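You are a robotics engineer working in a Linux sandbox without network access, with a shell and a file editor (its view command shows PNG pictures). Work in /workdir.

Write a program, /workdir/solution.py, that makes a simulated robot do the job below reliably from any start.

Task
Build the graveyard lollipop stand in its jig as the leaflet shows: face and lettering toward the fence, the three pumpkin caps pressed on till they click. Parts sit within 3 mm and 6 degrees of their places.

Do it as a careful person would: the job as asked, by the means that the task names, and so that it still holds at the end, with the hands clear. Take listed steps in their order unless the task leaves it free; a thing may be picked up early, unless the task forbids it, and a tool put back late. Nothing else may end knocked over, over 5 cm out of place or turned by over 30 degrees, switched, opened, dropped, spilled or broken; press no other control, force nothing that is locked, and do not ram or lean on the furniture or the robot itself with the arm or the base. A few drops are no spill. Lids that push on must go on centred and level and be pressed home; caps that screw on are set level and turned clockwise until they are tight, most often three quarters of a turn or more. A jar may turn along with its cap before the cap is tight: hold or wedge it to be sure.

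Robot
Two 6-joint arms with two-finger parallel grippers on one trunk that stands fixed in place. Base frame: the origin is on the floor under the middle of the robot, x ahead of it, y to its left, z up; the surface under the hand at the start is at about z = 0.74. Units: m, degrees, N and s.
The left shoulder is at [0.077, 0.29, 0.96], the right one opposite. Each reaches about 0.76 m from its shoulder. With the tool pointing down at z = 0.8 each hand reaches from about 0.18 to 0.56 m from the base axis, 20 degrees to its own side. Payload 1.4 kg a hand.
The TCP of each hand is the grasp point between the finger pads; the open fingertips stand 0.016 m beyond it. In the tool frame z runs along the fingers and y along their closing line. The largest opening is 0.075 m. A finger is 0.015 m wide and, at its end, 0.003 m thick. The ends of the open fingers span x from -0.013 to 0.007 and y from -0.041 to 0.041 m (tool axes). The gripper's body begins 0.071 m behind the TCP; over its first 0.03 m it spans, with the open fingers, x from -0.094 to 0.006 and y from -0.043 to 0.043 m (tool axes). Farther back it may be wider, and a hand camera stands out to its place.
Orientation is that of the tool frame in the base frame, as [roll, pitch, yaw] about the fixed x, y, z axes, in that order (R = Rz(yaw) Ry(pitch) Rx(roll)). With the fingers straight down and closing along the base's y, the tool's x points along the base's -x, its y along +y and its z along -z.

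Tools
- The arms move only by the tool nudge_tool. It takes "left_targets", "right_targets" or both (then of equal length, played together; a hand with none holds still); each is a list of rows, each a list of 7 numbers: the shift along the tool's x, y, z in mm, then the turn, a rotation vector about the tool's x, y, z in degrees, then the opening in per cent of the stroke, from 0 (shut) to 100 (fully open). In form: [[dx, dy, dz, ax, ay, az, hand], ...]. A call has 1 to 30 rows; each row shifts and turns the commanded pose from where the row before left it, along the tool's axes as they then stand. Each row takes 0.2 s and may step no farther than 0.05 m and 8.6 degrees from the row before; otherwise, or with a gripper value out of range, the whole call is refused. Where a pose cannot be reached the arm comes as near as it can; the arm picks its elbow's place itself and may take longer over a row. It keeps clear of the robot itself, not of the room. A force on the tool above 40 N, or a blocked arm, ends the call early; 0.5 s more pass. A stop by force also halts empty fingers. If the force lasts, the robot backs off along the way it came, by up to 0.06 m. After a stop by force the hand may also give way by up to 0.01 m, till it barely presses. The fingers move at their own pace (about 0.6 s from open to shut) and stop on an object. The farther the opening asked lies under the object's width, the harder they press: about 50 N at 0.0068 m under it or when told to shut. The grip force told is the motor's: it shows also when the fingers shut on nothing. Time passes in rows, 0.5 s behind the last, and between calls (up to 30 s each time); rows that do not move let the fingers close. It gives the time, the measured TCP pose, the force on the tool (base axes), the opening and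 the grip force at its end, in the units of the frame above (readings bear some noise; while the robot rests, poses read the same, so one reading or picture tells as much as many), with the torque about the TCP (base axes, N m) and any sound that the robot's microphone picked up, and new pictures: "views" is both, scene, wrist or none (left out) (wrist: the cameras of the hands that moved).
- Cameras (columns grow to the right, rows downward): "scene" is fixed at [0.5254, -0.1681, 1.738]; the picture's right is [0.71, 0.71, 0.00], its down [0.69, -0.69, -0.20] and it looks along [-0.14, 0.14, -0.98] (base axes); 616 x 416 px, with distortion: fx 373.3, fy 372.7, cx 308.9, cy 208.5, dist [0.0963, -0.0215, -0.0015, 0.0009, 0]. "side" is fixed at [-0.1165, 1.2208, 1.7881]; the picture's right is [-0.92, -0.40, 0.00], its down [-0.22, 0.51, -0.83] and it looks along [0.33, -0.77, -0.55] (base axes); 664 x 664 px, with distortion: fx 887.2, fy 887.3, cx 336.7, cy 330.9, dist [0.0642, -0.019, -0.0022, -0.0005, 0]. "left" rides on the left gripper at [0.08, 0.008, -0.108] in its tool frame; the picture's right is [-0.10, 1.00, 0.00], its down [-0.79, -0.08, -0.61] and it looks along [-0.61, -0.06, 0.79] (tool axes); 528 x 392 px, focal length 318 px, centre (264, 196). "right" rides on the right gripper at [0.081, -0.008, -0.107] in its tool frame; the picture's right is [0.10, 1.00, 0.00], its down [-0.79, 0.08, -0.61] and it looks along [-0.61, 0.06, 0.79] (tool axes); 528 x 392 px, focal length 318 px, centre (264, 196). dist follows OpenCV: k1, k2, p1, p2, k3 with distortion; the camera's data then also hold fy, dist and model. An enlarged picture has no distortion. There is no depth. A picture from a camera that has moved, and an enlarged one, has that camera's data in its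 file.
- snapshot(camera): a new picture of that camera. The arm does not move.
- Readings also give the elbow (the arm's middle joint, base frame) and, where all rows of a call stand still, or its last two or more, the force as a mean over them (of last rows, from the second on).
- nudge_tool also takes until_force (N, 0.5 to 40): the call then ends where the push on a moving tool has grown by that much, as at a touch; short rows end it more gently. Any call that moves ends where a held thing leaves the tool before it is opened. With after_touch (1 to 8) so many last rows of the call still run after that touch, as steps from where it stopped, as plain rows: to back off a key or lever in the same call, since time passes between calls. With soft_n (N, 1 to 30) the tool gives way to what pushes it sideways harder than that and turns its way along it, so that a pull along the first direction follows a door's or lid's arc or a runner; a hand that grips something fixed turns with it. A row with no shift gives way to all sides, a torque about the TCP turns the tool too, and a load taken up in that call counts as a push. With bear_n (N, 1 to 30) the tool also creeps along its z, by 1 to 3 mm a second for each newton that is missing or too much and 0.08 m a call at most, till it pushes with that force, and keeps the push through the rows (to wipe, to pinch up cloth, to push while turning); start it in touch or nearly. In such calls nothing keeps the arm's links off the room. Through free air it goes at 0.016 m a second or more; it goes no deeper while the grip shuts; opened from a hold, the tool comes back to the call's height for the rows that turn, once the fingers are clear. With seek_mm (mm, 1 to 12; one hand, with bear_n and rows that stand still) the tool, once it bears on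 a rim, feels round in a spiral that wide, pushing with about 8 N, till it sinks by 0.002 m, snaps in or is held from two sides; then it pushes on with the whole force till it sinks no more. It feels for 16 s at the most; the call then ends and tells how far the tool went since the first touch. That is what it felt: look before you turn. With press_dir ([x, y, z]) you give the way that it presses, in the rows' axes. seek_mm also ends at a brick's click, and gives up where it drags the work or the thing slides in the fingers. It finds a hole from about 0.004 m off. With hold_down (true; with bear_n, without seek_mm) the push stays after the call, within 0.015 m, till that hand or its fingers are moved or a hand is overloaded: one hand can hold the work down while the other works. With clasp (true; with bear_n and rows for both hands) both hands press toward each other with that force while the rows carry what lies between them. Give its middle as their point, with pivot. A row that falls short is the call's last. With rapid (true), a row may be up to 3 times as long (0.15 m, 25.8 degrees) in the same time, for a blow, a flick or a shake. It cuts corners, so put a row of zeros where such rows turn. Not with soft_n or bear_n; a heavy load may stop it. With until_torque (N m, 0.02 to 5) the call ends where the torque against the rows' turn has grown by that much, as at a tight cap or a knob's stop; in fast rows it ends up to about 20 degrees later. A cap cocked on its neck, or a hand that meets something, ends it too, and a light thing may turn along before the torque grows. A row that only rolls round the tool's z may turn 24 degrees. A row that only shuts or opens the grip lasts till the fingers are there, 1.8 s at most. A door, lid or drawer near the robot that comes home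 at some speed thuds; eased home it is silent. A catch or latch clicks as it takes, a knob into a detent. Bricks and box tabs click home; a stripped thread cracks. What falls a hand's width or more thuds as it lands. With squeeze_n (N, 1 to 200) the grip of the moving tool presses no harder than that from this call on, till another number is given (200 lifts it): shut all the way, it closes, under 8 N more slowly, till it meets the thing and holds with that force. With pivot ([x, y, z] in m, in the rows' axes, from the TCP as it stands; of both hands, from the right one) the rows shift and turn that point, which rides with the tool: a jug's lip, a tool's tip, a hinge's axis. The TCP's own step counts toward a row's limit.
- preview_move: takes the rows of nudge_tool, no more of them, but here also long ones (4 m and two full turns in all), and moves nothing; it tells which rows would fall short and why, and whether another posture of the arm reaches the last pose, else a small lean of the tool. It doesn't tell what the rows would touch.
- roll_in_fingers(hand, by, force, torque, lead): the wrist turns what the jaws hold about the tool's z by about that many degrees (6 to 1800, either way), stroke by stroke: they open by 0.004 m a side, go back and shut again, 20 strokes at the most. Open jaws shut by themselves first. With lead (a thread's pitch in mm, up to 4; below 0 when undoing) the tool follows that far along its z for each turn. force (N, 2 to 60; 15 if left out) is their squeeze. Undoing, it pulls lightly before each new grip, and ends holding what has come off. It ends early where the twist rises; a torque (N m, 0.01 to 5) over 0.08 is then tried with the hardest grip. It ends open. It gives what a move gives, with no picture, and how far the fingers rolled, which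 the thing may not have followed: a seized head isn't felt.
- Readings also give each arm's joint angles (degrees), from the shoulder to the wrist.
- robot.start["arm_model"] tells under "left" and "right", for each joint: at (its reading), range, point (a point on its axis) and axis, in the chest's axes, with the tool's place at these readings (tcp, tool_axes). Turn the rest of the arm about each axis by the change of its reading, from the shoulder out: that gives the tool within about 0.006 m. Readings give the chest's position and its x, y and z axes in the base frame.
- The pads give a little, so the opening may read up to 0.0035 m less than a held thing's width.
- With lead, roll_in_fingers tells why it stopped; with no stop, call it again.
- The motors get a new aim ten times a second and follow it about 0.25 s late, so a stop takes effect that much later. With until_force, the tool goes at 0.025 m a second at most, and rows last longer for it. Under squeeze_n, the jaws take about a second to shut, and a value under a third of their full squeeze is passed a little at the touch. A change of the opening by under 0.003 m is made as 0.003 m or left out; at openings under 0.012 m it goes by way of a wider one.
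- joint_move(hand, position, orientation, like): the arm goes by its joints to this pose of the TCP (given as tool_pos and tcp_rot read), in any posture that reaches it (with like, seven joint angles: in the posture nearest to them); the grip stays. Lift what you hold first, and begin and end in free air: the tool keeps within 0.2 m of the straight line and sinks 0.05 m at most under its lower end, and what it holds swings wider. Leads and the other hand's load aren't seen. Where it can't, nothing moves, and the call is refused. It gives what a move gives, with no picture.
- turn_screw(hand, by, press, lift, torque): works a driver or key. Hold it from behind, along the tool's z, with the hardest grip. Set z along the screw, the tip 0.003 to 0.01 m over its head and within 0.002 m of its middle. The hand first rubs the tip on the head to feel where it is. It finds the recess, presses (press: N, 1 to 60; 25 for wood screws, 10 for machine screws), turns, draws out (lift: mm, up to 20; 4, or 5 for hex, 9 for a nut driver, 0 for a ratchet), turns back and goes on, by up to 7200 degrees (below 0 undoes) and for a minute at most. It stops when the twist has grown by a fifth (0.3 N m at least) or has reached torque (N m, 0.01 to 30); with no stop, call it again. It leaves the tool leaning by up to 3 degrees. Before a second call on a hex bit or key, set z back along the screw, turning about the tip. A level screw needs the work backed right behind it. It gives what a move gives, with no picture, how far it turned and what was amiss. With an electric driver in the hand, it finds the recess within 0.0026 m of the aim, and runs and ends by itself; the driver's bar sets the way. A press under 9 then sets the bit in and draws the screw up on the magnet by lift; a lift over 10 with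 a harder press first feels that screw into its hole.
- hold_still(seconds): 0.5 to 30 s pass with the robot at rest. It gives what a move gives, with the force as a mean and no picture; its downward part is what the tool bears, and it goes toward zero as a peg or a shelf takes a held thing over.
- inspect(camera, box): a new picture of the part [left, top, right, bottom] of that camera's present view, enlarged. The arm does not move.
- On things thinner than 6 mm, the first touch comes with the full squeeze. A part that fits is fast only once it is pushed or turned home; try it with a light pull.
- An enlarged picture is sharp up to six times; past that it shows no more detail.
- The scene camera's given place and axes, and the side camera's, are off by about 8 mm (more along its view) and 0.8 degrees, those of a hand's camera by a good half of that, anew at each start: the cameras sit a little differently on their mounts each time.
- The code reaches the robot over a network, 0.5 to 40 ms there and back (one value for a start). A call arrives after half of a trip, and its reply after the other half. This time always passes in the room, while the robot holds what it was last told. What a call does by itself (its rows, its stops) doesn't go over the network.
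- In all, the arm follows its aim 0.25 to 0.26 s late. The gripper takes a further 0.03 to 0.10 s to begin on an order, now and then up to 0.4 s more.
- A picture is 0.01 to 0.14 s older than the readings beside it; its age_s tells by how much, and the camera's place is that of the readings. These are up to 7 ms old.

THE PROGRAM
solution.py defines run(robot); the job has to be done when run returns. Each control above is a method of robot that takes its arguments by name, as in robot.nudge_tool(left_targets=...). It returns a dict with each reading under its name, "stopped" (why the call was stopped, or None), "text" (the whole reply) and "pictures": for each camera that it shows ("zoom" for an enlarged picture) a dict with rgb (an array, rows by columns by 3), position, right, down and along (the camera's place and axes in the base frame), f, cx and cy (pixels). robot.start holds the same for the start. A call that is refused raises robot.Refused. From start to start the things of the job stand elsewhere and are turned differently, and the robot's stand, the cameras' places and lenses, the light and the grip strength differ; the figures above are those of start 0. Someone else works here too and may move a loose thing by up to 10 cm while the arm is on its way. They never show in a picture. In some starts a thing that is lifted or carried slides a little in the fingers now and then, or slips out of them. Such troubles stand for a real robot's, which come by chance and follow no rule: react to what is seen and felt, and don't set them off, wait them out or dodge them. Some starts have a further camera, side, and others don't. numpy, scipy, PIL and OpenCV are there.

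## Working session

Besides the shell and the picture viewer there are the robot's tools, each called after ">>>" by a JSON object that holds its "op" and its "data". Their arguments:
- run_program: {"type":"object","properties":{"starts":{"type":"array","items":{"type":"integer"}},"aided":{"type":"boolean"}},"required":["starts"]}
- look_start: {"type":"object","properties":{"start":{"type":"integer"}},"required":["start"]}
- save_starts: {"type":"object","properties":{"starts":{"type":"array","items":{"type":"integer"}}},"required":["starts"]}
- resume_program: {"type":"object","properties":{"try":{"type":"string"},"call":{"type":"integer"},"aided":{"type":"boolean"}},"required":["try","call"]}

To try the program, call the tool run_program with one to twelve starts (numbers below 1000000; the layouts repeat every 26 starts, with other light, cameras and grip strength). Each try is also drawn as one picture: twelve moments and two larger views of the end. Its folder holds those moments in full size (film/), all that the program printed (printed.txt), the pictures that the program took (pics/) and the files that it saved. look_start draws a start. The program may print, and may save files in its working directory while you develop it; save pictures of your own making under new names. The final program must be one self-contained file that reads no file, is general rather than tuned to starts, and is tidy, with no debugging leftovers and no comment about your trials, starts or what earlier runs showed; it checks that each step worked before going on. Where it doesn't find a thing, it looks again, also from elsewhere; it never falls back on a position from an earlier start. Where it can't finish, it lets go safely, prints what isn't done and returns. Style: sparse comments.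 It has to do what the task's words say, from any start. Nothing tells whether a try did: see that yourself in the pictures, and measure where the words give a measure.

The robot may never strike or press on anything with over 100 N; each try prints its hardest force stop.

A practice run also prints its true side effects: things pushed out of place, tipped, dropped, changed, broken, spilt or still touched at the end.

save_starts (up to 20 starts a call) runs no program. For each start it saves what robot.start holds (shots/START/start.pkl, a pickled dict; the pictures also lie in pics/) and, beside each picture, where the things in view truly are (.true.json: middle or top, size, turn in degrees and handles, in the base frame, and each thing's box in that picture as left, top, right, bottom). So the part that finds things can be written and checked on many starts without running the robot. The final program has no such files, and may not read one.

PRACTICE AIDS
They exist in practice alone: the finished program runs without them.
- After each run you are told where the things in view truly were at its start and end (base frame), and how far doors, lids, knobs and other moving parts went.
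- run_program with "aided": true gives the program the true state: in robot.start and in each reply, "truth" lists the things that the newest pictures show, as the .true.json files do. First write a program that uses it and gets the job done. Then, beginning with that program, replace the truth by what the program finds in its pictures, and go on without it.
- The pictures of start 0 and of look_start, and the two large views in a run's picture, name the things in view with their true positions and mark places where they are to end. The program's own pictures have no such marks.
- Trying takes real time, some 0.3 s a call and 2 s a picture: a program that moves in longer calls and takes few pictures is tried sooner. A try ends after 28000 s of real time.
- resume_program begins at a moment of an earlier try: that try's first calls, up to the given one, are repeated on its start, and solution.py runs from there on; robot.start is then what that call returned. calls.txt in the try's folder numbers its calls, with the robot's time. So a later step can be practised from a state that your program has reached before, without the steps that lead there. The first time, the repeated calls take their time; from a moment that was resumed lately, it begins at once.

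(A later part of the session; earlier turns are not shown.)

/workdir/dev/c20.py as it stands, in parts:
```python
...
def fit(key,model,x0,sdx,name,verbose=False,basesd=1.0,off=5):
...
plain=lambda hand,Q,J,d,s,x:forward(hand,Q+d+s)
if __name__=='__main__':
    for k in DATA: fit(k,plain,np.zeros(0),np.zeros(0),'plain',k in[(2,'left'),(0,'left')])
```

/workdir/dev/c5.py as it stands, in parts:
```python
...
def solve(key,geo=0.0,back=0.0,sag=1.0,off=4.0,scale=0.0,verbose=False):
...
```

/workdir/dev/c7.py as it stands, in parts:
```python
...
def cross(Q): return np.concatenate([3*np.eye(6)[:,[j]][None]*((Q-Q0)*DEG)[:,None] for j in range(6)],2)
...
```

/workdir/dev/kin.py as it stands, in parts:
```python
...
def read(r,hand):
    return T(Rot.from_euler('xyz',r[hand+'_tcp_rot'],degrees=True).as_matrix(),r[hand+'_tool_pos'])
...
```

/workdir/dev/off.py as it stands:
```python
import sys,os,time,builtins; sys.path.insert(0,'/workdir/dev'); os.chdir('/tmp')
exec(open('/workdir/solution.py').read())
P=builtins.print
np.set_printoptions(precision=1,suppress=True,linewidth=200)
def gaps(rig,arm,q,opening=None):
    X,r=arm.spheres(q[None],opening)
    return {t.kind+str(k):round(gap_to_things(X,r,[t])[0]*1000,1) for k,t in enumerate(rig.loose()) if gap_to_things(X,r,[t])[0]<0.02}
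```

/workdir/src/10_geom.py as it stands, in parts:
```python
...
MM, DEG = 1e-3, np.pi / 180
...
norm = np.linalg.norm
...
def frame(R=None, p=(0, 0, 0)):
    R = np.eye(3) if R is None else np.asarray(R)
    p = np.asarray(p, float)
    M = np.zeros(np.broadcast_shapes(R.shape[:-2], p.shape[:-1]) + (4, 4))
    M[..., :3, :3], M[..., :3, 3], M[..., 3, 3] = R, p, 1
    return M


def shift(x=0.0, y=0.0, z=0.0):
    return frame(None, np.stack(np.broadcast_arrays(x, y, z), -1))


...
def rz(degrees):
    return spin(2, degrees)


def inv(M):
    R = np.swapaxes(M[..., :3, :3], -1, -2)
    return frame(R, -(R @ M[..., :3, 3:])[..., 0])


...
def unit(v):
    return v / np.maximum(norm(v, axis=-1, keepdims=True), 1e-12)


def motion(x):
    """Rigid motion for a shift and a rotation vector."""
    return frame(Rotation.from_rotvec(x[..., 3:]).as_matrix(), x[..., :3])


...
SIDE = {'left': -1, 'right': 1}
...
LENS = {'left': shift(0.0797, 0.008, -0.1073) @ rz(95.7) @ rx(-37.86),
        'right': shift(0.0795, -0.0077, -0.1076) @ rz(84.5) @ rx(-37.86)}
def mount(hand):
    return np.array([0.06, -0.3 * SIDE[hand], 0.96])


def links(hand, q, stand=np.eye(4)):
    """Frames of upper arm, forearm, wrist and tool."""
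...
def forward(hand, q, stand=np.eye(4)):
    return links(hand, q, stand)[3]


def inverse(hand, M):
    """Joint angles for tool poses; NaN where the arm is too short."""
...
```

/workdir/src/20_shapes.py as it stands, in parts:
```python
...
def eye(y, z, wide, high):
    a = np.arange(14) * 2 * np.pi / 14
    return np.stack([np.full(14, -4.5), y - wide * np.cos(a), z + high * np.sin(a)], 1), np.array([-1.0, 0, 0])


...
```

```bash
cd /workdir && cat > dev/c21.py <<'E'
exec(open('/workdir/dev/c20.py').read().replace("if __name__=='__main__'","if 0"))
def dls(J,e,lam,wr=1.0):
    w=np.r_[1,1,1,wr,wr,wr][:J.shape[1]]; Jw=J*w[:,None]
    return (Jw.transpose(0,2,1)@np.linalg.solve(Jw@Jw.transpose(0,2,1)+lam**2*np.eye(len(w)),(e*w)[...,None]))[...,0]/DEG
def frames(kind,hand,Q):
    if kind=='w': return np.tile(np.eye(3),(len(Q),1,1))
    if kind=='t': return forward(hand,Q)[:,:3,:3]
    if kind=='a': return rz(SIDE[hand]*Q[:,0])[:,:3,:3]
def const(kind):
    def m(hand,Q,J,d,s,x):
        R=frames(kind,hand,Q); e=np.c_[R@x[:3]*MM,R@x[3:6]*DEG]
        return forward(hand,Q+d+s+dls(J,e,np.exp(x[6]),np.exp(x[7])))
    return m,np.r_[np.zeros(6),np.log(0.05),0],np.r_[[30]*3,[5]*3,1,1]
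def partial(hand,Q,J,d,s,x):
    e=(J@(d*DEG)[...,None])[...,0]; e[:,3:]=0
    return forward(hand,Q+d+s-x[0]*dls(J,e,np.exp(x[1]),np.exp(x[2])))
def partial3(hand,Q,J,d,s,x):
    e=(J@(d*DEG)[...,None])[...,0]
    return forward(hand,Q+d+s-x[0]*dls(J[:,:3],e[:,:3],np.exp(x[1])))
def free(hand,Q,J,d,s,x):
    e=(J@(x[:6]*DEG)); e[:,3:]=0
    return forward(hand,Q+d+s-dls(J,e,np.exp(x[6]),np.exp(x[7])))
def cap(hand,Q,J,d,s,x):
    e=(J@(d*DEG)[...,None])[...,0]; e[:,3:]=0; k=np.maximum(0,1-x[0]*MM/norm(e,axis=1))[:,None]
    return forward(hand,Q+d+s-dls(J,e*k,np.exp(x[1]),np.exp(x[2])))
if __name__=='__main__':
  for k in [(2,'left'),(2,'right'),(4,'right'),(3,'right')]:
    for kind in 'wta': fit(k,*const(kind),'const '+kind)
    fit(k,partial,np.r_[0.3,np.log(0.05),0],np.r_[1,1,1],'partial',off=8)
    fit(k,partial3,np.r_[0.3,np.log(0.05)],np.r_[1,1],'partial3',off=8)
    fit(k,free,np.r_[np.zeros(6),np.log(0.05),0],np.r_[[5]*6,1,1],'free',off=8)
    fit(k,cap,np.r_[10,np.log(0.05),0],np.r_[20,1,1],'cap',off=8)
E
python3 dev/c21.py
```

```text
(2, 'left') const w n 30 cost 396 rms 2.2 0.37 off [ 0.1  0.5 -0.   6.3 -0.1  2.1] sag [ -0.   4. -11.] cam [-2.8 -0.8  0.7] base [2.7 1.2 0.3] X [32.576, 1.408, -2.464, 0.178, -0.473, 0.058, -3.107, 1.21]
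(2, 'left') const t n 30 cost 730 rms 2.8 0.45 off [-1.1  1.9 -1.   7.4  0.1 -4.2] sag [ -4. -15. -50.] cam [ -8.    3.7 -12. ] base [-8.6  1.   1.1] X [-4.631, -3.222, 22.9, 2.488, 0.253, -5.967, -3.194, 1.42]
(2, 'left') const a n 30 cost 747 rms 3.3 0.34 off [-1.  -3.7  4.6  5.5  0.1  1.8] sag [  8. -12.  13.] cam [-2.9 -5.4  7.2] base [-3.9  0.6  2. ] X [33.201, 3.886, -2.002, 0.286, -0.09, -0.39, -2.542, 0.549]
(2, 'left') partial n 30 cost 1115 rms 3.7 0.48 off [-1.2  1.6 -1.2  7.8  0.2  1.6] sag [  0. -24. -10.] cam [-4.  -6.   8.1] base [-7.   0.   2.9] X [0.111, -1.646, -0.993]
(2, 'left') partial3 n 30 cost 1011 rms 3.6 0.44 off [-0.8  1.  -0.3  5.2  0.1  1.8] sag [  4. -46.  58.] cam [-2.7 -6.3  8.6] base [-6.  -0.2  0.3] X [-0.45, -3.91]
(2, 'left') free n 30 cost 727 rms 3.1 0.38 off [-0.8 13.6 -5.4 -2.6  0.3  1.9] sag [ 3.  9. -7.] cam [-8.2 -6.1  8.3] base [-4.9 -1.8 -0.6] X [0.494, 13.406, -3.548, -9.016, 0.664, 9.045, -2.392, 0.09]
(2, 'left') cap n 30 cost 1104 rms 3.7 0.49 off [-1.2  1.6 -1.3  7.5  0.2  2.1] sag [  1. -22.  -3.] cam [-3.1 -6.3  7.8] base [-7.   0.3  2.1] X [28.136, -0.826, 0.571]
(2, 'right') const w n 18 cost 97 rms 1.3 0.24 off [ 0.1  0.2  0.1  3.9 -1.6 -2.7] sag [ 2.  5. 13.] cam [2.4 1.2 2.9] base [1.9 0.1 0.4] X [23.811, -2.167, -0.579, -0.353, -0.246, -0.364, -3.099, 1.101]
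(2, 'right') const t n 18 cost 275 rms 2.3 0.29 off [-0.7  1.4 -1.1  5.2 -1.3 -5.9] sag [ -1. -20.  20.] cam [3.4 3.4 7.2] base [-3.6  0.8 -1. ] X [5.211, 0.407, 11.535, 0.133, 0.636, 3.11, -1.997, 0.451]
(2, 'right') const a n 18 cost 170 rms 2.3 0.24 off [-0.2 -0.7  3.4  2.3 -1.8 -2.7] sag [  2. -13.  25.] cam [ 3.2 -3.5 10.6] base [-2.4  1.3  0.3] X [18.223, -7.824, 11.225, -0.606, -0.136, -0.511, -3.04, 0.974]
(2, 'right') partial n 18 cost 305 rms 2.5 0.32 off [-0.9  1.3 -1.2  4.7 -1.3 -3. ] sag [-1. -6. 32.] cam [ 2.6 -3.5 10.4] base [-5.1  0.5 -0.6] X [0.156, -3.065, 0.618]
(2, 'right') partial3 n 18 cost 318 rms 2.5 0.31 off [-0.8  1.3 -1.4  4.3 -1.3 -3.1] sag [ 0. -6. 42.] cam [ 3.  -2.6  9.8] base [-5.2 -0.  -1.7] X [-0.079, -3.002]
(2, 'right') free n 18 cost 236 rms 2.2 0.26 off [-0.7  7.5 -7.5  3.9 -1.3 -3. ] sag [ 6. -3. 39.] cam [ 3.8 -4.4 12.2] base [-2.8  1.  -1.2] X [0.38, 8.914, -8.717, 1.02, 0.643, 3.099, -2.27, 1.118]
(2, 'right') cap n 18 cost 280 rms 2.4 0.29 off [-0.9  1.  -2.   5.3 -1.3 -2.6] sag [ 1. -1. 25.] cam [ 1.6 -3.4 10.7] base [-4.7  0.8  0.6] X [11.308, -2.914, 0.755]
(4, 'right') const w n 14 cost 75 rms 1.8 0.29 off [ 0.5 -0.2  0.5  2.5  1.7 -2.2] sag [2. 0. 5.] cam [-2.7 -3.6  2.3] base [1.7 0.2 0.5] X [13.455, 4.351, 0.681, 0.052, 0.128, -0.29, -3.811, 0.8]
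(4, 'right') const t n 14 cost 141 rms 2.0 0.33 off [ 0.3  0.7 -0.4  2.8  1.7 -2.2] sag [-1. -9. 26.] cam [ 7.1 -2.9 -6.2] base [-4.  -2.2 -0.8] X [-6.247, -10.172, 11.298, 0.098, 0.243, 0.273, -3.54, 0.779]
(4, 'right') const a n 14 cost 86 rms 1.9 0.30 off [ 1.  -1.   1.5  2.   1.6 -2.1] sag [ 3.  2. 16.] cam [-2.2 -6.5  7.5] base [ 0.3 -0.   0.5] X [12.382, -5.95, 5.527, 0.08, 0.005, -0.826, -3.555, 0.922]
(4, 'right') partial n 14 cost 172 rms 2.4 0.31 off [ 0.4  0.6  0.   3.1  1.7 -1.7] sag [ -1. -11.   5.] cam [-3.3 -6.7  7. ] base [-2.  -0.9  0.1] X [0.281, -3.518, 0.79]
(4, 'right') partial3 n 14 cost 189 rms 2.2 0.30 off [ 0.4  0.7 -0.3  2.9  1.7 -2.1] sag [  1. -22.  22.] cam [-1.9 -5.5  6. ] base [-2.7 -1.5 -0.7] X [-0.38, -1.061]
(4, 'right') free n 14 cost 105 rms 2.0 0.29 off [ 0.3  6.1 -9.6  5.5  1.7 -2.1] sag [ 5.  7. 24.] cam [-2.3 -7.4  8.5] base [-0.  -0.3  0.1] X [0.047, 7.472, -10.271, 3.235, 0.595, 1.103, -2.373, 0.782]
(4, 'right') cap n 14 cost 156 rms 2.2 0.29 off [ 0.4  0.5 -1.6  4.1  1.7 -1.4] sag [ 0. -2.  2.] cam [-4.3 -7.   7.4] base [-1.7 -0.9  1.1] X [7.051, -3.505, 0.819]
(3, 'right') const w n 24 cost 33 rms 0.7 0.14 off [ 0.6  0.  -0.4 -2.6  2.   1.8] sag [ 3.  2. 35.] cam [-3.2 -1.5  2.2] base [-0.  -0.1 -0.1] X [-13.852, -0.288, 1.916, -0.179, -0.239, 0.166, -4.001, -0.272]
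(3, 'right') const t n 24 cost 122 rms 0.9 0.18 off [ 1.  -1.3  0.6 -3.1  2.1  2.2] sag [ 9.  7. 42.] cam [ -4.9 -10.1  12.4] base [6.1 0.5 0.2] X [-0.536, 3.186, -21.421, -0.568, -0.36, -0.4, -2.308, 0.441]
(3, 'right') const a n 24 cost 47 rms 0.8 0.14 off [ 1.1  0.9 -1.8 -1.9  2.1  1.8] sag [ 1.  8. 16.] cam [-2.9  1.6 -3.1] base [ 1.8 -1.3 -0. ] X [-11.311, -0.641, -2.851, -0.184, -0.329, -0.124, -3.919, 0.03]
(3, 'right') partial n 24 cost 133 rms 1.1 0.18 off [ 1.  -0.9 -0.8 -2.1  2.2  2. ] sag [ 8. 10. 29.] cam [-2.8  0.2 -0.6] base [7.  0.7 0.2] X [0.259, -4.763, 0.061]
(3, 'right') partial3 n 24 cost 157 rms 0.8 0.19 off [ 1.  -1.1 -0.4 -2.2  2.1  1.9] sag [ 8.  5. 39.] cam [-2.9 -0.6  0.7] base [8.8 2.4 1.5] X [0.062, -2.961]
(3, 'right') free n 24 cost 69 rms 0.8 0.14 off [ 1.  -8.1 10.  -5.3  2.2  1.8] sag [ 2. 12. 23.] cam [-3.2  2.6 -4. ] base [ 2.9 -0.9  1. ] X [0.178, -8.935, 11.742, -3.351, 0.533, -0.138, -2.532, 0.541]
(3, 'right') cap n 24 cost 132 rms 1.0 0.16 off [ 0.9 -0.9  1.8 -3.4  2.3  0.8] sag [  5. -11.  27.] cam [-0.7  0.1 -1. ] base [ 7.  -0.8 -0.4] X [5.136, -4.613, 0.111]
```

```bash
cd /workdir && cat > dev/c22.py <<'E'
exec(open('/workdir/dev/c21.py').read().replace("if __name__=='__main__':\n  for k in [(2,'left'),(2,'right'),(4,'right'),(3,'right')]","if 0:\n  for k in []"))
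def mshift(hand,Q,J,d,s,x): return shift(*x[:3]*MM)@forward(hand,Q+d+s)
def three(hand,Q,J,d,s,x):
    dq=dls(J[:,:3,:3],np.tile(x[:3]*MM,(len(Q),1)),np.exp(x[3]))
    return forward(hand,Q+d+s+np.c_[dq,0*dq])
def pos6(hand,Q,J,d,s,x):
    return forward(hand,Q+d+s+dls(J[:,:3],np.tile(x[:3]*MM,(len(Q),1)),np.exp(x[3])))
def at_true(hand,Q,J,d,s,x):
    q=Q+d+s; e=np.tile(np.r_[x[:3]*MM,0,0,0],(len(Q),1))
    return forward(hand,q+dls(jac(hand,q),e,np.exp(x[3]),np.exp(x[4])))
def implicit(hand,Q,J,d,s,x):
    q=Q+d+s; e=np.tile(np.r_[x[:3]*MM,0,0,0],(len(Q),1))
    for _ in range(5): q=Q+d+s+dls(jac(hand,q),e,np.exp(x[3]),np.exp(x[4]))
    return forward(hand,q)
def implicit2(hand,Q,J,d,s,x):
    q=Q; e=np.tile(np.r_[x[:3]*MM,0,0,0],(len(Q),1))
    for _ in range(5): q=Q+dls(jac(hand,q),e,np.exp(x[3]),np.exp(x[4]))
    return forward(hand,q+d+s)
if __name__=='__main__':
  for k in [(2,'left'),(2,'right'),(4,'right'),(3,'right')]:
    fit(k,mshift,np.zeros(3),np.r_[[40]*3],'mshift')
    fit(k,three,np.r_[0,0,0,np.log(.05)],np.r_[[40]*3,1],'three')
    fit(k,pos6,np.r_[0,0,0,np.log(.05)],np.r_[[40]*3,1],'pos6')
    for m in (at_true,implicit,implicit2): fit(k,m,np.r_[0,0,0,np.log(.05),0],np.r_[[40]*3,1,1],m.__name__)
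E
python3 dev/c22.py
```

```text
(2, 'left') mshift n 30 cost 1015 rms 3.7 0.41 off [-0.6 -0.4 -0.8  8.3  0.2  1.5] sag [  9. -27.   8.] cam [-4.7 -5.   6.8] base [-0. -0.  0.] X [13.092, 2.108, -9.57]
(2, 'left') three n 30 cost 970 rms 3.9 0.40 off [-1.7  3.  -1.7  6.7  0.2  1.4] sag [ -6. -27.  32.] cam [-3.4 -7.8 10.8] base [-8.2  0.8  2.6] X [-9.936, -0.32, 4.025, -4.719]
(2, 'left') pos6 n 30 cost 999 rms 3.8 0.37 off [-1.4  1.7 -1.9  6.9  0.4  1.3] sag [ -3. -18.  10.] cam [-3.9 -7.5 10.4] base [-6.5 -0.2  3.1] X [-6.092, 0.028, -2.395, -3.637]
(2, 'left') at_true n 30 cost 395 rms 2.2 0.35 off [ 0.   0.6 -0.5  6.2 -0.   2.1] sag [ -1.  10. -19.] cam [-2.9 -0.9  0.7] base [2.5 0.7 0.2] X [30.242, 0.33, -3.959, -3.135, 0.98]
(2, 'left') implicit n 30 cost 387 rms 2.1 0.35 off [-0.   0.  -0.1  6.2  0.1  2.1] sag [ -1.  13. -21.] cam [-2.9 -1.   0.8] base [ 1.   1.2 -0.2] X [30.19, 1.328, -7.345, -2.965, 1.002]
(2, 'left') implicit2 n 30 cost 415 rms 2.1 0.38 off [-0.1 -0.1  0.2  6.2  0.2  2. ] sag [ -1.   9. -14.] cam [-3.  -1.4  1.2] base [ 0.2  1.4 -0.4] X [30.01, 1.19, -7.118, -2.928, 1.163]
(2, 'right') mshift n 18 cost 276 rms 2.3 0.27 off [-0.5  1.2 -1.4  4.6 -1.3 -2.9] sag [ 1. -3. 29.] cam [ 3.2 -2.3  9.4] base [-0.  0. -0.] X [8.168, -2.673, 1.841]
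(2, 'right') three n 18 cost 303 rms 2.6 0.29 off [-1.1  3.  -1.5  4.3 -1.3 -3.2] sag [-5. -8. 43.] cam [ 2.8 -2.9 10.2] base [-5.7 -0.3 -1.6] X [-2.262, 1.214, 7.021, -3.92]
(2, 'right') pos6 n 18 cost 297 rms 2.6 0.29 off [-1.1  2.4 -1.4  4.2 -1.2 -3.1] sag [-4. -7. 34.] cam [ 2.8 -3.  10.2] base [-4.7  0.3 -0.5] X [-1.283, 1.425, 5.261, -3.205]
(2, 'right') at_true n 18 cost 108 rms 1.1 0.23 off [-0.2  0.3  0.1  4.  -1.4 -2.7] sag [ 2. -1. 14.] cam [2.  1.  3.2] base [2.2 0.3 0.5] X [21.279, 0.07, -1.709, -3.183, 1.061]
(2, 'right') implicit n 18 cost 101 rms 1.1 0.24 off [-0.2  0.   0.2  4.  -1.4 -2.8] sag [ 2.  2. 15.] cam [2.  0.4 3.9] base [ 1.5 -0.   0.4] X [20.827, -0.686, -1.998, -3.161, 1.051]
(2, 'right') implicit2 n 18 cost 112 rms 1.2 0.25 off [-0.3  0.1  0.2  3.9 -1.3 -2.8] sag [ 2.  3. 16.] cam [ 2.  -0.1  4.5] base [1.  0.2 0.3] X [19.838, 0.228, -0.116, -3.183, 1.048]
(4, 'right') mshift n 14 cost 179 rms 2.1 0.28 off [ 0.3  0.4 -0.2  3.4  1.7 -2. ] sag [  2. -17.  17.] cam [-2.2 -5.3  5.5] base [-0. -0.  0.] X [4.188, 3.083, -0.365]
(4, 'right') three n 14 cost 189 rms 2.2 0.31 off [ 0.7  1.3 -0.3  3.3  1.7 -2.1] sag [ -0. -17.  23.] cam [-2.  -5.3  5.7] base [-2.6 -1.9 -0.4] X [3.306, -2.815, 5.008, -1.745]
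(4, 'right') pos6 n 14 cost 192 rms 2.3 0.31 off [ 0.4  1.3 -0.5  3.1  1.7 -2. ] sag [ -1. -17.  26.] cam [-2.2 -5.7  6.2] base [-2.5 -1.6 -0.3] X [0.265, -0.101, 3.258, -3.1]
(4, 'right') at_true n 14 cost 79 rms 1.7 0.28 off [ 0.3 -0.   0.6  2.5  1.7 -2.1] sag [ 1. -3.  2.] cam [-3.  -3.6  2.3] base [2.  0.3 0.6] X [12.476, 5.837, 1.207, -3.939, 0.726]
(4, 'right') implicit n 14 cost 76 rms 1.6 0.29 off [ 0.3 -0.   0.4  2.6  1.7 -2.1] sag [ 1. -2.  2.] cam [-3.  -3.6  2.7] base [1.3 0.4 0.5] X [11.157, 5.891, 0.588, -3.501, 0.961]
(4, 'right') implicit2 n 14 cost 74 rms 1.6 0.29 off [ 0.3 -0.1  0.5  2.6  1.7 -2.1] sag [ 1. -2.  4.] cam [-3.  -3.7  2.7] base [1.2 0.4 0.4] X [11.327, 5.871, 0.602, -3.489, 0.983]
(3, 'right') mshift n 24 cost 36 rms 0.7 0.15 off [ 0.7 -0.2 -0.6 -2.5  2.2  1.7] sag [ 4.  3. 38.] cam [-3.  -1.7  2.3] base [ 0.  0. -0.] X [-13.721, -0.956, 0.774]
(3, 'right') three n 24 cost 154 rms 0.8 0.20 off [ 0.9 -0.5 -0.2 -2.3  2.1  2. ] sag [ 6.  0. 41.] cam [-3.2 -0.8  1.2] base [8.5 2.3 1.3] X [-1.864, 0.481, 1.615, -3.296]
(3, 'right') pos6 n 24 cost 150 rms 0.8 0.17 off [ 1.1 -1.9 -0.3 -1.9  2.1  2. ] sag [ 9. -1. 29.] cam [-2.9 -1.2  1.3] base [8.1 2.1 0.8] X [-0.312, -2.322, -11.518, -0.783]
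(3, 'right') at_true n 24 cost 37 rms 0.7 0.14 off [ 0.7 -0.1 -0.5 -2.6  2.1  1.7] sag [ 3.  2. 37.] cam [-3.  -1.5  2.2] base [ 0.1 -0.  -0.1] X [-13.655, -0.999, 1.054, -3.974, -0.084]
(3, 'right') implicit n 24 cost 43 rms 0.7 0.15 off [ 0.7 -0.2 -1.1 -2.2  2.2  1.7] sag [ 5.  5. 45.] cam [-2.9 -2.2  3.3] base [0.5 0.1 0.3] X [-14.444, -1.547, 0.455, -4.481, -0.015]
(3, 'right') implicit2 n 24 cost 44 rms 0.8 0.15 off [ 0.7 -0.  -1.  -2.3  2.2  1.7] sag [ 4.  5. 42.] cam [-2.9 -2.5  3.7] base [0.6 0.  0.3] X [-14.647, -1.518, 2.004, -4.465, -0.037]
```

```bash
cd /workdir && cat > dev/c23.py <<'E'
exec(open('/workdir/dev/c22.py').read().replace("if __name__=='__main__':\n  for k in [(2,'left'),(2,'right'),(4,'right'),(3,'right')]","if 0:\n  for k in []"))
def rigid(hand,Q,J,d,s,x):
    at=frame(None,mount(hand)); return at@motion(np.r_[x[:3]*MM,x[3:]*DEG])@inv(at)@forward(hand,Q+d+s)
def ik_shift(hand,Q,J,d,s,x):
    # reading = FK(true - d) + c, joint readings by IK of the reading
    q=inverse(hand,shift(*x[:3]*MM)@forward(hand,Q)); q=np.where(np.isfinite(q),q,Q)
    return forward(hand,q+d+s)
def tool_off(hand,Q,J,d,s,x):
    return shift(*x[:3]*MM)@forward(hand,Q+d+s)@motion(np.r_[x[3:6]*MM,x[6:9]*DEG])
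if __name__=='__main__':
  for k in [(2,'left'),(2,'right'),(4,'right'),(3,'right')]:
    fit(k,rigid,np.zeros(6),np.r_[[40]*3,[5]*3],'rigid')
    fit(k,tool_off,np.zeros(9),np.r_[[40]*6,[5]*3],'tool_off')
    fit(k,ik_shift,np.zeros(3),np.r_[[40]*3],'ik_shift')
  o,x=fit((2,'left'),implicit,np.r_[0,0,0,np.log(.05),0],np.r_[[40]*3,1,1],'imp',True)
  Q,B,W,base=DATA[2,'left']
  for q,r in zip(Q,o.fun[:6*len(Q)].reshape(-1,6)): P(q.round(),r,round(r@r))
E
python3 dev/c23.py
```

```text
(2, 'left') rigid n 30 cost 1003 rms 3.6 0.40 off [-0.3 -0.4 -0.9  8.2  0.1  1.6] sag [  9. -27.   7.] cam [-4.7 -5.   6.7] base [-0. -0.  0.] X [12.631, 1.434, -9.378, 0.314, -0.281, 0.314]
(2, 'left') tool_off n 30 cost 1013 rms 3.7 0.41 off [-0.6 -0.4 -0.8  8.2  0.2  0.8] sag [  9. -27.   8.] cam [-0.1 -0.1  0.2] base [-0. -0.  0.] X [13.067, 2.137, -9.522, 0.475, -5.474, 8.517, 0.114, 0.161, -0.702]
(2, 'left') ik_shift n 30 cost 935 rms 3.3 0.44 off [-0.5  1.1 -1.   7.4  0.2  1.6] sag [  4. -24.  12.] cam [-4.2 -5.1  7.1] base [-1.2  1.6  1.8] X [11.986, 5.672, -0.69]
(2, 'right') rigid n 18 cost 263 rms 2.3 0.26 off [-0.2  1.2 -1.5  4.6 -1.4 -2.9] sag [ 1. -0. 27.] cam [ 3.2 -2.1  9.2] base [-0.  0. -0.] X [7.811, -2.038, 1.109, -0.374, -0.258, -0.234]
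(2, 'right') tool_off n 18 cost 273 rms 2.3 0.27 off [-0.5  1.3 -1.4  4.6 -1.3 -1.5] sag [ 1. -3. 29.] cam [ 0.  -0.   0.2] base [-0.  0. -0.] X [8.07, -2.69, 2.057, -3.959, 2.12, 8.455, 0.271, -0.274, -1.52]
(2, 'right') ik_shift n 18 cost 210 rms 2.0 0.28 off [-0.6  1.  -1.1  4.5 -1.3 -3. ] sag [ 2. -3. 30.] cam [ 2.4 -2.4  8.5] base [-1.7 -0.1 -0.3] X [7.532, -1.152, 1.016]
(4, 'right') rigid n 14 cost 177 rms 2.1 0.28 off [ 0.2  0.2 -0.2  3.4  1.6 -2. ] sag [  2. -15.  18.] cam [-2.2 -5.5  5.6] base [-0. -0.  0.] X [4.405, 3.178, 0.024, -0.241, 0.083, 0.151]
(4, 'right') tool_off n 14 cost 177 rms 2.1 0.28 off [ 0.3  0.4 -0.2  3.4  1.7 -1. ] sag [  2. -17.  18.] cam [-0.1 -0.1  0.1] base [-0. -0.  0.] X [4.083, 3.083, -0.147, 0.852, -3.252, 7.853, 0.12, 0.162, -0.988]
(4, 'right') ik_shift n 14 cost 101 rms 1.8 0.27 off [ 0.2  0.3 -0.   2.9  1.7 -2.1] sag [  1. -10.  14.] cam [-2.8 -5.6  5. ] base [-0.1 -0.   0.1] X [5.186, 4.548, 1.297]
(3, 'right') rigid n 24 cost 29 rms 0.6 0.14 off [ 0.4 -0.1 -0.8 -2.5  2.1  1.8] sag [ 4.  8. 37.] cam [-3.  -1.4  2.2] base [0. 0. 0.] X [-13.847, -0.758, -0.201, -0.231, -0.266, 0.357]
(3, 'right') tool_off n 24 cost 35 rms 0.7 0.15 off [ 0.7 -0.2 -0.6 -2.5  2.2  0.9] sag [ 4.  3. 38.] cam [-0.  -0.   0.1] base [ 0.  0. -0.] X [-13.744, -0.962, 0.823, -0.301, -1.733, 2.816, -0.328, 0.036, 0.903]
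(3, 'right') ik_shift n 24 cost 36 rms 0.7 0.15 off [ 0.7  0.  -0.5 -2.6  2.2  1.7] sag [ 3.  3. 36.] cam [-3.  -1.9  2.7] base [ 0.1 -0.1  0. ] X [-13.987, -1.017, 2.195]
(2, 'left') imp n 30 cost 387 rms 2.1 0.35 off [-0.   0.  -0.1  6.2  0.1  2.1] sag [ -1.  13. -21.] cam [-2.9 -1.   0.8] base [ 1.   1.2 -0.2] X [30.19, 1.328, -7.345, -2.965, 1.002]
[  14.   44.   78.   31.   55. -100.] e [  0.    7.4 -22.3] 23.5 w [1.3 7.4 1.6] 7.7 dq [-0.8  6.4 -9.1  9.5 -0.1  1.2]
[ 64.  58.  40.  72. 122.  80.] e [ 15.2  27.4 -14. ] 34.3 w [4.8 2.5 1.4] 5.5 dq [-2.9  1.8 -0.7  3.4 -0.2 -1.8]
[29. 43. 71. 39. 64. 48.] e [  4.9  13.  -17.4] 22.3 w [3.1 6.7 1.5] 7.5 dq [-1.6  6.2 -8.5  9.6 -0.4  0.1]
[ 41.  26. 114. -12.  98. -88.] e [ 13.1  14.2 -29.2] 35.0 w [2.8 5.5 1.1] 6.3 dq [-2.7  4.5 -4.7  6.3 -2.1 -0.1]
[ 33.  22. 112.   6.  74.  36.] e [  7.7  14.3 -20.9] 26.4 w [2.9 6.4 1.6] 7.2 dq [-2.4  5.  -5.2  7.2 -1.2 -0.1]
[ 21.  61.  37.  66.  61. -55.] e [-13.4  15.8 -15.3] 25.8 w [2.4 7.4 2.1] 8.1 dq [ -1.2   7.  -10.8  11.   -0.1   1.1]
[ 15.  61.  42.  64.  52. -61.] e [-12.9  12.5 -13.8] 22.6 w [2.  7.8 1.9] 8.3 dq [ -1.    7.2 -11.2  11.4   0.    1.2]
[ 29.  61.  33.  67.  74. -41.] e [-11.6  19.6 -16.5] 28.1 w [3.  6.7 2.3] 7.7 dq [-1.4  6.4 -9.5 10.2 -0.3  1. ]
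[ 28.  58.  41.  61.  72. -33.] e [ -9.1  18.7 -15.5] 26.0 w [3.  6.7 2.2] 7.7 dq [-1.5  6.3 -9.4 10.2 -0.2  0.9]
[ 51.  53.  48.  57. 105.  93.] e [ 10.1  23.6 -21.2] 33.3 w [4.2 4.2 1.5] 6.2 dq [-2.5  4.7 -6.   7.  -0.8 -0.8]
[ 61.  48.  63.  53. 128.  32.] e [ 15.3  25.5 -12.1] 32.1 w [4.4 2.7 1.3] 5.3 dq [-3.1  2.1 -1.3  3.  -0.5 -2.2]
[ 44.  28. 102.   7.  91.  96.] e [ 12.   16.7 -26.5] 33.5 w [3.6 5.4 1.4] 6.7 dq [-2.7  4.3 -4.4  6.5 -1.6 -0.4]
[ 45.  43.  92. -10.  97.  75.] e [ 13.9  15.2 -30.4] 36.7 w [3.4 5.5 1. ] 6.6 dq [-2.5  4.5 -5.6  7.5 -2.   0.1]
[ 32.   1. 162. -65.  81.  76.] e [ 22.    4.8 -29.8] 37.4 w [1.9 6.8 0.6] 7.1 dq [-3.6  6.3 -4.6  4.9 -3.3  1.2]
[ 20.  28. 137. -53.  29.  23.] e [ 14.1   4.2 -16.6] 22.2 w [1.9 7.9 0.8] 8.2 dq [-1.5  3.9 -5.8  9.3 -1.   0.9]
[  3.  11. 156. -72.  22.  90.] e [ 24.8  -0.1 -13.8] 28.4 w [-0.4  8.2  0.2] 8.3 dq [-0.2  5.5 -5.7  6.2 -0.2  2.3]
[  9.  27. 107.  -0.  49. -97.] e [  7.8   4.4 -26.6] 28.0 w [0.4 7.7 1.1] 7.8 dq [-0.7  5.9 -7.5  8.6 -0.3  1.2]
[  18.   34.   92.   13.   55. -106.] e [  5.7   6.8 -28.4] 29.8 w [1.3 7.4 1.3] 7.6 dq [-1.   6.  -7.5  8.4 -0.6  1. ]
[ 26.  30.  97.   7.  75. -84.] e [  8.1  10.9 -28.8] 31.8 w [1.9 6.7 1.3] 7.1 dq [-1.7  5.7 -6.9  7.9 -1.1  0.5]
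[11. 54. 45. 58. 52. -7.] e [ -8.    9.8 -15.3] 19.8 w [1.1 8.  1.9] 8.3 dq [ -1.    7.2 -10.7  10.8  -0.1   1.3]
[ 12.  33.  81.  32.  55. -77.] e [  1.9   6.3 -23.2] 24.1 w [0.8 7.4 1.5] 7.6 dq [-0.8  6.4 -8.1  8.5 -0.2  1.2]
[ 24.  56.  51.  37.  59. -48.] e [ -5.1  14.6 -23.5] 28.2 w [2.3 7.5 1.8] 8.1 dq [ -1.2   6.6 -10.   10.7  -0.4   1.1]
[ 25.  54.  53.  32.  65. -32.] e [ -3.1  13.8 -24.4] 28.2 w [2.2 7.3 1.6] 7.8 dq [ -1.3   6.9 -10.5  10.8  -0.6   0.9]
[ 31.  32.  89.  10.  82. -24.] e [  7.5  13.4 -25.8] 30.1 w [2.3 6.4 1.3] 6.9 dq [-2.   5.6 -6.9  7.9 -1.4  0.3]
[ 27.  58.  50.  29.  57. -39.] e [ -2.9  15.  -25.4] 29.6 w [2.7 7.6 1.7] 8.2 dq [ -1.3   7.  -11.1  11.5  -0.5   1.1]
[ 35.  27. 117. -25.  83. -86.] e [ 14.  11. -32.] 36.6 w [2.5 6.4 1.1] 6.9 dq [-2.4  4.7 -5.6  7.4 -1.9  0.6]
[ 54.  40.  74.  38. 108.  97.] e [ 12.2  22.8 -22.8] 34.5 w [4.3 4.1 1.4] 6.0 dq [-2.8  3.4 -3.1  5.3 -1.2 -1. ]
[ 57.  59.  44.  62. 125.  15.] e [ 12.5  24.8 -12.1] 30.3 w [4.2 3.1 1.4] 5.4 dq [-2.8  3.5 -4.1  4.9 -0.5 -1.6]
[  23.   56.   50.   47.   61. -111.] e [ -5.9  14.5 -24.8] 29.3 w [2.4 7.4 1.9] 8.1 dq [ -1.1   6.7 -10.2  10.8  -0.3   1.1]
[ 27.  61.  26.  73.  75. -62.] e [-14.3  20.6 -17.9] 30.7 w [2.8 7.  2.5] 7.9 dq [-1.4  nan  nan  nan -0.3  1.2]
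[  14.   44.   78.   31.   55. -100.] [ 0.1  0.1 -0.5 -2.1 -0.2 -1.1] 6
[ 64.  58.  40.  72. 122.  80.] [-0.7  1.9  1.1 -1.   1.9  0.6] 10
[29. 43. 71. 39. 64. 48.] [-1.2  0.8 -0.7  0.2 -0.1 -2.6] 10
[ 41.  26. 114. -12.  98. -88.] [ 0.2  0.6 -0.3  1.  -0.3 -2.6] 9
[ 33.  22. 112.   6.  74.  36.] [-1.  -0.   1.4  1.8 -0.8 -1. ] 8
[ 21.  61.  37.  66.  61. -55.] [-0.1 -0.8  0.9  0.5 -1.2  2.5] 10
[ 15.  61.  42.  64.  52. -61.] [-0.4 -0.1  2.9  0.2 -0.8  0.8] 10
[ 29.  61.  33.  67.  74. -41.] [ 1.4 -2.3 -1.1  0.6 -0.7  3.8] 24
[ 28.  58.  41.  61.  72. -33.] [ 1.3 -1.3  0.4  0.2 -0.5  2.1] 8
[ 51.  53.  48.  57. 105.  93.] [-0.3  1.   0.2 -2.   3.4 -1.1] 18
[ 61.  48.  63.  53. 128.  32.] [-0.9  2.   0.3 -0.1 -0.8  0.1] 6
[ 44.  28. 102.   7.  91.  96.] [-2.   0.1  0.8  0.1  0.4 -1.4] 7
[ 45.  43.  92. -10.  97.  75.] [-2.3  0.6  0.8 -0.2  0.  -1.5] 9
[ 32.   1. 162. -65.  81.  76.] [-0.5 -0.1  0.   1.7 -1.6 -0.3] 6
[ 20.  28. 137. -53.  29.  23.] [ 0.9 -0.4 -0.6  0.8  0.9  0.6] 3
[  3.  11. 156. -72.  22.  90.] [ 0.2  0.7  0.1 -1.4  0.8  2.6] 10
[  9.  27. 107.  -0.  49. -97.] [-1.2 -0.  -0.2 -0.6 -0.2 -0.9] 3
[  18.   34.   92.   13.   55. -106.] [-0.1  0.6 -1.9 -1.3 -1.  -1.9] 10
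[ 26.  30.  97.   7.  75. -84.] [-1.2  1.  -0.8 -0.5 -1.  -3. ] 13
[11. 54. 45. 58. 52. -7.] [-1.8 -1.6  4.1 -0.6 -2.1  0.5] 28
[ 12.  33.  81.  32.  55. -77.] [-0.4  0.1  0.4 -0.6 -0.7 -2.5] 8
[ 24.  56.  51.  37.  59. -48.] [ 1.5 -0.7  1.5 -1.2 -0.6  2. ] 10
[ 25.  54.  53.  32.  65. -32.] [ 0.5 -0.5  0.8 -0.7  0.6  0.8] 2
[ 31.  32.  89.  10.  82. -24.] [-2.   0.8 -0.8  0.2 -0.2 -2.2] 10
[ 27.  58.  50.  29.  57. -39.] [ 0.8 -0.7  0.7 -2.  -1.7  1.2] 10
[ 35.  27. 117. -25.  83. -86.] [-0.4  0.2 -0.1  0.2 -0.1 -1. ] 1
[ 54.  40.  74.  38. 108.  97.] [-2.8  0.8  0.9  0.   0.7 -0.4] 10
[ 57.  59.  44.  62. 125.  15.] [ 0.2  0.9 -1.2  1.7  2.1 -0.6] 10
[  23.   56.   50.   47.   61. -111.] [ 0.9 -1.5 -1.2  1.4  0.2  2.5] 13
[ 27.  61.  26.  73.  75. -62.] [ 0.9 -3.6  1.7  1.4  1.   6.2] 57
```

```bash
cd /workdir && cat > dev/c24.py <<'E'
exec(open('/workdir/dev/c23.py').read().replace("if __name__=='__main__':\n  for k in [(2,'left'),(2,'right'),(4,'right'),(3,'right')]","if 0:\n  for k in []").replace("\n  o,x=fit((2,'left'),implicit","\nif 0:\n  o,x=fit((2,'left'),implicit"))
for key in [(2,'left'),(2,'right')]:
  o,x=fit(key,implicit,np.r_[0,0,0,np.log(.05),0],np.r_[[40]*3,1,1],'imp')
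  Q,B,W,base=DATA[key]; hand=key[1]
  T=base@inv(B)@inv(LENS[hand]@motion(x[12:18])); F=forward(hand,Q+x[:6]*[0,0,0,1,1,1])
  for i in np.argsort(Q[:,2]):
    q,t,f=Q[i],T[i],F[i]; e=(t-f)[:3,3]*1000; w=Rotation.from_matrix(t[:3,:3]@f[:3,:3].T).as_rotvec()/DEG
    up,fo,wr,_=links(hand,q); rad=unit(wr[:3,3]-up[:3,3]); lat=up[:3,1]; per=np.cross(lat,rad); A=np.array([rad,per,lat]); c=A@[30,1,-7] if hand=='left' else A@[21,0,-2]
    P(q.round(),'e',e,'arm',A@e,'c',c,'w',w,'warm',round(w@lat,1))
E
python3 dev/c24.py
```

```text
(2, 'left') imp n 30 cost 387 rms 2.1 0.35 off [-0.   0.  -0.1  6.2  0.1  2.1] sag [ -1.  13. -21.] cam [-2.9 -1.   0.8] base [ 1.   1.2 -0.2] X [30.19, 1.328, -7.345, -2.965, 1.002]
[ 27.  61.  26.  73.  75. -62.] e [  8.    6.4 -11.2] arm [-0.3 12.   9.3] c [21.6 16.6 14.4] w [0.7 0.3 0.7] warm 0.6
[ 29.  61.  33.  67.  74. -41.] e [ 10.5   5.1 -11.9] arm [ 2.3 13.5  9.5] c [21.9 15.3 15.4] w [0.6 0.1 0.5] warm 0.4
[ 21.  61.  37.  66.  61. -55.] e [  9.8   4.7 -11.2] arm [ 3.8 12.9  7.9] c [24.3 14.8 11.8] w [0.6 0.2 0.5] warm 0.4
[ 64.  58.  40.  72. 122.  80.] e [ 23.9   3.  -13.2] arm [ 2.8 15.  22.9] c [ 9.  10.6 27.5] w [ 0.7 -0.3 -0.2] warm 0.5
[ 28.  58.  41.  61.  72. -33.] e [ 12.9   4.8 -11.1] arm [ 5.  13.5 10.3] c [22.2 15.1 15.1] w [0.7 0.  0.4] warm 0.3
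[ 15.  61.  42.  64.  52. -61.] e [ 10.3   4.1 -10.4] arm [ 5.9 12.3  6.7] c [25.8 14.3  8.9] w [0.6 0.1 0.4] warm 0.3
[ 57.  59.  44.  62. 125.  15.] e [ 24.5   3.6 -11.3] arm [ 6.9 13.8 22.4] c [13.1 11.1 25.6] w [ 0.6 -0.3 -0.1] warm 0.3
[11. 54. 45. 58. 52. -7.] e [ 12.4   4.1 -11. ] arm [ 6.7 14.3  6.4] c [24.9 16.9  6.7] w [0.6 0.1 0.5] warm 0.3
[ 51.  53.  48.  57. 105.  93.] e [ 22.8   2.7 -13.4] arm [ 6.7 16.9 19.4] c [14.4 13.  24. ] w [ 0.7 -0.2 -0.2] warm 0.4
[ 27.  58.  50.  29.  57. -39.] e [ 15.7   3.8 -11.2] arm [ 9.3 13.9 10.5] c [23.9 13.2 14.3] w [0.8 0.1 0.4] warm 0.5
[  23.   56.   50.   47.   61. -111.] e [ 14.1   2.5 -10.6] arm [ 8.5 13.5  7.8] c [24.1 14.3 12.8] w [0.7 0.1 0.4] warm 0.4
[ 24.  56.  51.  37.  59. -48.] e [ 15.1   3.7 -10.7] arm [ 8.8 13.7  9.5] c [24.  14.3 13. ] w [0.7 0.1 0.5] warm 0.3
[ 25.  54.  53.  32.  65. -32.] e [ 16.5   3.  -10.5] arm [10.1 14.1  9.6] c [23.6 14.5 13.5] w [0.7 0.  0.2] warm 0.3
[ 61.  48.  63.  53. 128.  32.] e [ 25.3   3.2 -11.3] arm [ 5.5 13.6 23.8] c [10.8 10.8 26.8] w [ 0.7 -0.3 -0.1] warm 0.4
[29. 43. 71. 39. 64. 48.] e [ 21.5   1.1 -11.7] arm [13.5 17.  11.4] c [22.1 15.  15.4] w [ 0.7 -0.3 -0.1] warm 0.1
[ 54.  40.  74.  38. 108.  97.] e [ 23.3   2.1 -12.4] arm [ 6.7 15.9 20. ] c [13.2 12.6 24.8] w [ 0.7 -0.3 -0.2] warm 0.4
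[  14.   44.   78.   31.   55. -100.] e [21.3 -0.6 -8.4] arm [18.  13.5  4.6] c [26.1 14.2  8.3] w [ 0.6 -0.4  0.2] warm -0.2
[ 12.  33.  81.  32.  55. -77.] e [22.4 -0.6 -8.2] arm [16.6 16.6  3.8] c [23.6 18.6  7. ] w [ 0.6 -0.4  0.2] warm -0.3
[ 31.  32.  89.  10.  82. -24.] e [24.9  1.  -9.1] arm [16.1 16.1 13.6] c [21.  15.7 16.2] w [ 0.6 -0.3 -0.1] warm 0.1
[ 45.  43.  92. -10.  97.  75.] e [ 24.2   2.  -12. ] arm [13.8 14.3 18.4] c [19.3 10.1 21.8] w [ 0.8 -0.2 -0.2] warm 0.4
[  18.   34.   92.   13.   55. -106.] e [22.5 -2.2 -9. ] arm [18.3 15.3  5. ] c [24.7 15.3 10.4] w [ 0.4 -0.4  0.1] warm -0.2
[ 26.  30.  97.   7.  75. -84.] e [24.4 -0.5 -8.2] arm [18.  15.2 10.4] c [22.5 15.6 14.1] w [ 0.5 -0.4 -0. ] warm -0.1
[ 44.  28. 102.   7.  91.  96.] e [ 23.4   1.  -11.2] arm [11.7 15.8 17. ] c [17.6 13.4 21.5] w [ 0.7 -0.3 -0.1] warm 0.3
[  9.  27. 107.  -0.  49. -97.] e [23.8 -1.  -6. ] arm [20.8 12.8  2.9] c [26.  15.5  5.9] w [ 0.6 -0.3  0.1] warm -0.2
[ 33.  22. 112.   6.  74.  36.] e [24.   1.4 -9.6] arm [14.7 16.  14.1] c [20.6 15.4 17. ] w [ 0.7 -0.4  0.1] warm 0.1
[ 41.  26. 114. -12.  98. -88.] e [24.4  0.3 -8.5] arm [15.4 13.  16.2] c [19.4 12.5 20.4] w [ 0.6 -0.3 -0.1] warm 0.1
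[ 35.  27. 117. -25.  83. -86.] e [24.4 -0.  -7.7] arm [17.7 12.  14. ] c [21.7 12.2 18.1] w [ 0.6 -0.3  0.1] warm 0.1
[ 20.  28. 137. -53.  29.  23.] e [22.7 -1.5 -5.9] arm [21.4  7.1  6.4] c [27.4  8.5 11.2] w [ 0.5 -0.3  0.5] warm -0.2
[  3.  11. 156. -72.  22.  90.] e [22.6 -3.6 -4.9] arm [21.3  9.3 -2.4] c [27.9 12.8  2.6] w [ 0.3 -0.3  0.2] warm -0.3
[ 32.   1. 162. -65.  81.  76.] e [24.3 -1.1 -7. ] arm [17.6 13.7 12.1] c [21.  14.8 16.9] w [ 0.5 -0.2  0.3] warm 0.1
(2, 'right') imp n 18 cost 101 rms 1.1 0.24 off [-0.2  0.   0.2  4.  -1.4 -2.8] sag [ 2.  2. 15.] cam [2.  0.4 3.9] base [ 1.5 -0.   0.4] X [20.827, -0.686, -1.998, -3.161, 1.051]
[  16.   63.   33.   76.   78. -107.] e [  4.4  -5.9 -10.3] arm [-0.7 10.6 -6.9] c [18.6  8.1 -5.8] w [-0.6  0.9 -0.5] warm 1.0
[ 45.  63.  37.  82. 123.  52.] e [13.8 -4.6 -8.5] arm [  4.   10.  -12.9] c [ 13.8   6.  -14.7] w [-0.5  0.2 -0.4] warm 0.5
[ 17.  59.  40.  73.  79. -69.] e [ 6.8 -4.6 -8.7] arm [ 2.3  9.9 -6.3] c [18.5  8.1 -6. ] w [-0.6  0.5 -0.4] warm 0.6
[ 33.  58.  41.  73. 103. 114.] e [11.3 -5.7 -9.4] arm [  3.   10.9 -10.9] c [ 16.    7.5 -11.5] w [-0.6  0.4 -0.3] warm 0.7
[29. 53. 46. 74. 93. 77.] e [12.9 -4.6 -8.4] arm [  5.2  11.2 -10.3] c [ 16.3   8.7 -10.2] w [-0.7  0.3 -0.4] warm 0.6
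[ 18.  50.  50.  73.  84. -27.] e [12.  -3.4 -7.5] arm [ 6.8 10.9 -6.8] c [17.7  9.5 -6.4] w [-0.5  0.3 -0.3] warm 0.4
[ 16.  46.  51.  78.  82. -15.] e [13.3 -2.9 -7.1] arm [ 7.7 11.6 -6.4] c [17.3 10.6 -5.7] w [-0.4  0.2 -0.3] warm 0.3
[ 50.  51.  55.  71. 123.  99.] e [18.2 -4.8 -8.6] arm [  5.   10.7 -17. ] c [ 12.3   6.2 -16. ] w [-0.7  0.  -0.2] warm 0.6
[  16.   45.   57.   67.   84. -100.] e [13.8 -3.3 -6.8] arm [ 8.5 11.3 -6.9] c [17.6 10.1 -5.7] w [-0.3  0.1 -0.4] warm 0.1
[ 50.  43.  74.  61. 128.  52.] e [18.2 -3.7 -7.1] arm [  6.2   9.5 -16.3] c [ 12.2   6.  -16.1] w [-0.7  0.1 -0.3] warm 0.6
[ 52.  36.  85.  54. 129.  48.] e [17.9 -3.5 -6.7] arm [  5.7   9.1 -16.2] c [ 11.7   6.2 -16.4] w [-0.8  0.1 -0.3] warm 0.7
[ 25.  26. 101.  25.  87.  90.] e [16.3 -3.1 -6.8] arm [10.1 11.3 -9.6] c [17.   8.9 -8.8] w [-0.7  0.2 -0.2] warm 0.5
[ 30.  26. 104.   5.  94. -87.] e [16.2 -2.9 -6.9] arm [  9.4  10.8 -10.6] c [ 16.3   8.2 -10.5] w [-0.7  0.2 -0.4] warm 0.5
[-19.  20. 108.  30.  64. -33.] e [14.5 -0.9 -4.1] arm [11.   9.6  3.8] c [17.2 10.1  6.7] w [-0.1  0.2 -0.4] warm 0.2
[ 41.  21. 116.  11. 126. -39.] e [17.  -3.3 -5.4] arm [  8.2   8.7 -13.8] c [ 14.2   7.2 -13.9] w [-0.8  0.2 -0.2] warm 0.7
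[ 28.  10. 122.  10.  87.  81.] e [17.  -3.  -6.1] arm [  9.3  11.7 -10.6] c [15.6 10.4 -9.8] w [-0.7  0.2 -0.2] warm 0.5
[ 39.   9. 128.  10. 115.   2.] e [16.3 -2.9 -5.1] arm [  7.5   9.4 -12.5] c [ 13.8   9.  -13.2] w [-0.7  0.2 -0.2] warm 0.6
[ 36.  22. 129. -30. 109. -70.] e [16.7 -2.8 -6.4] arm [ 10.2   8.8 -12.1] c [ 16.1   5.6 -12.4] w [-0.8  0.  -0.2] warm 0.5
```

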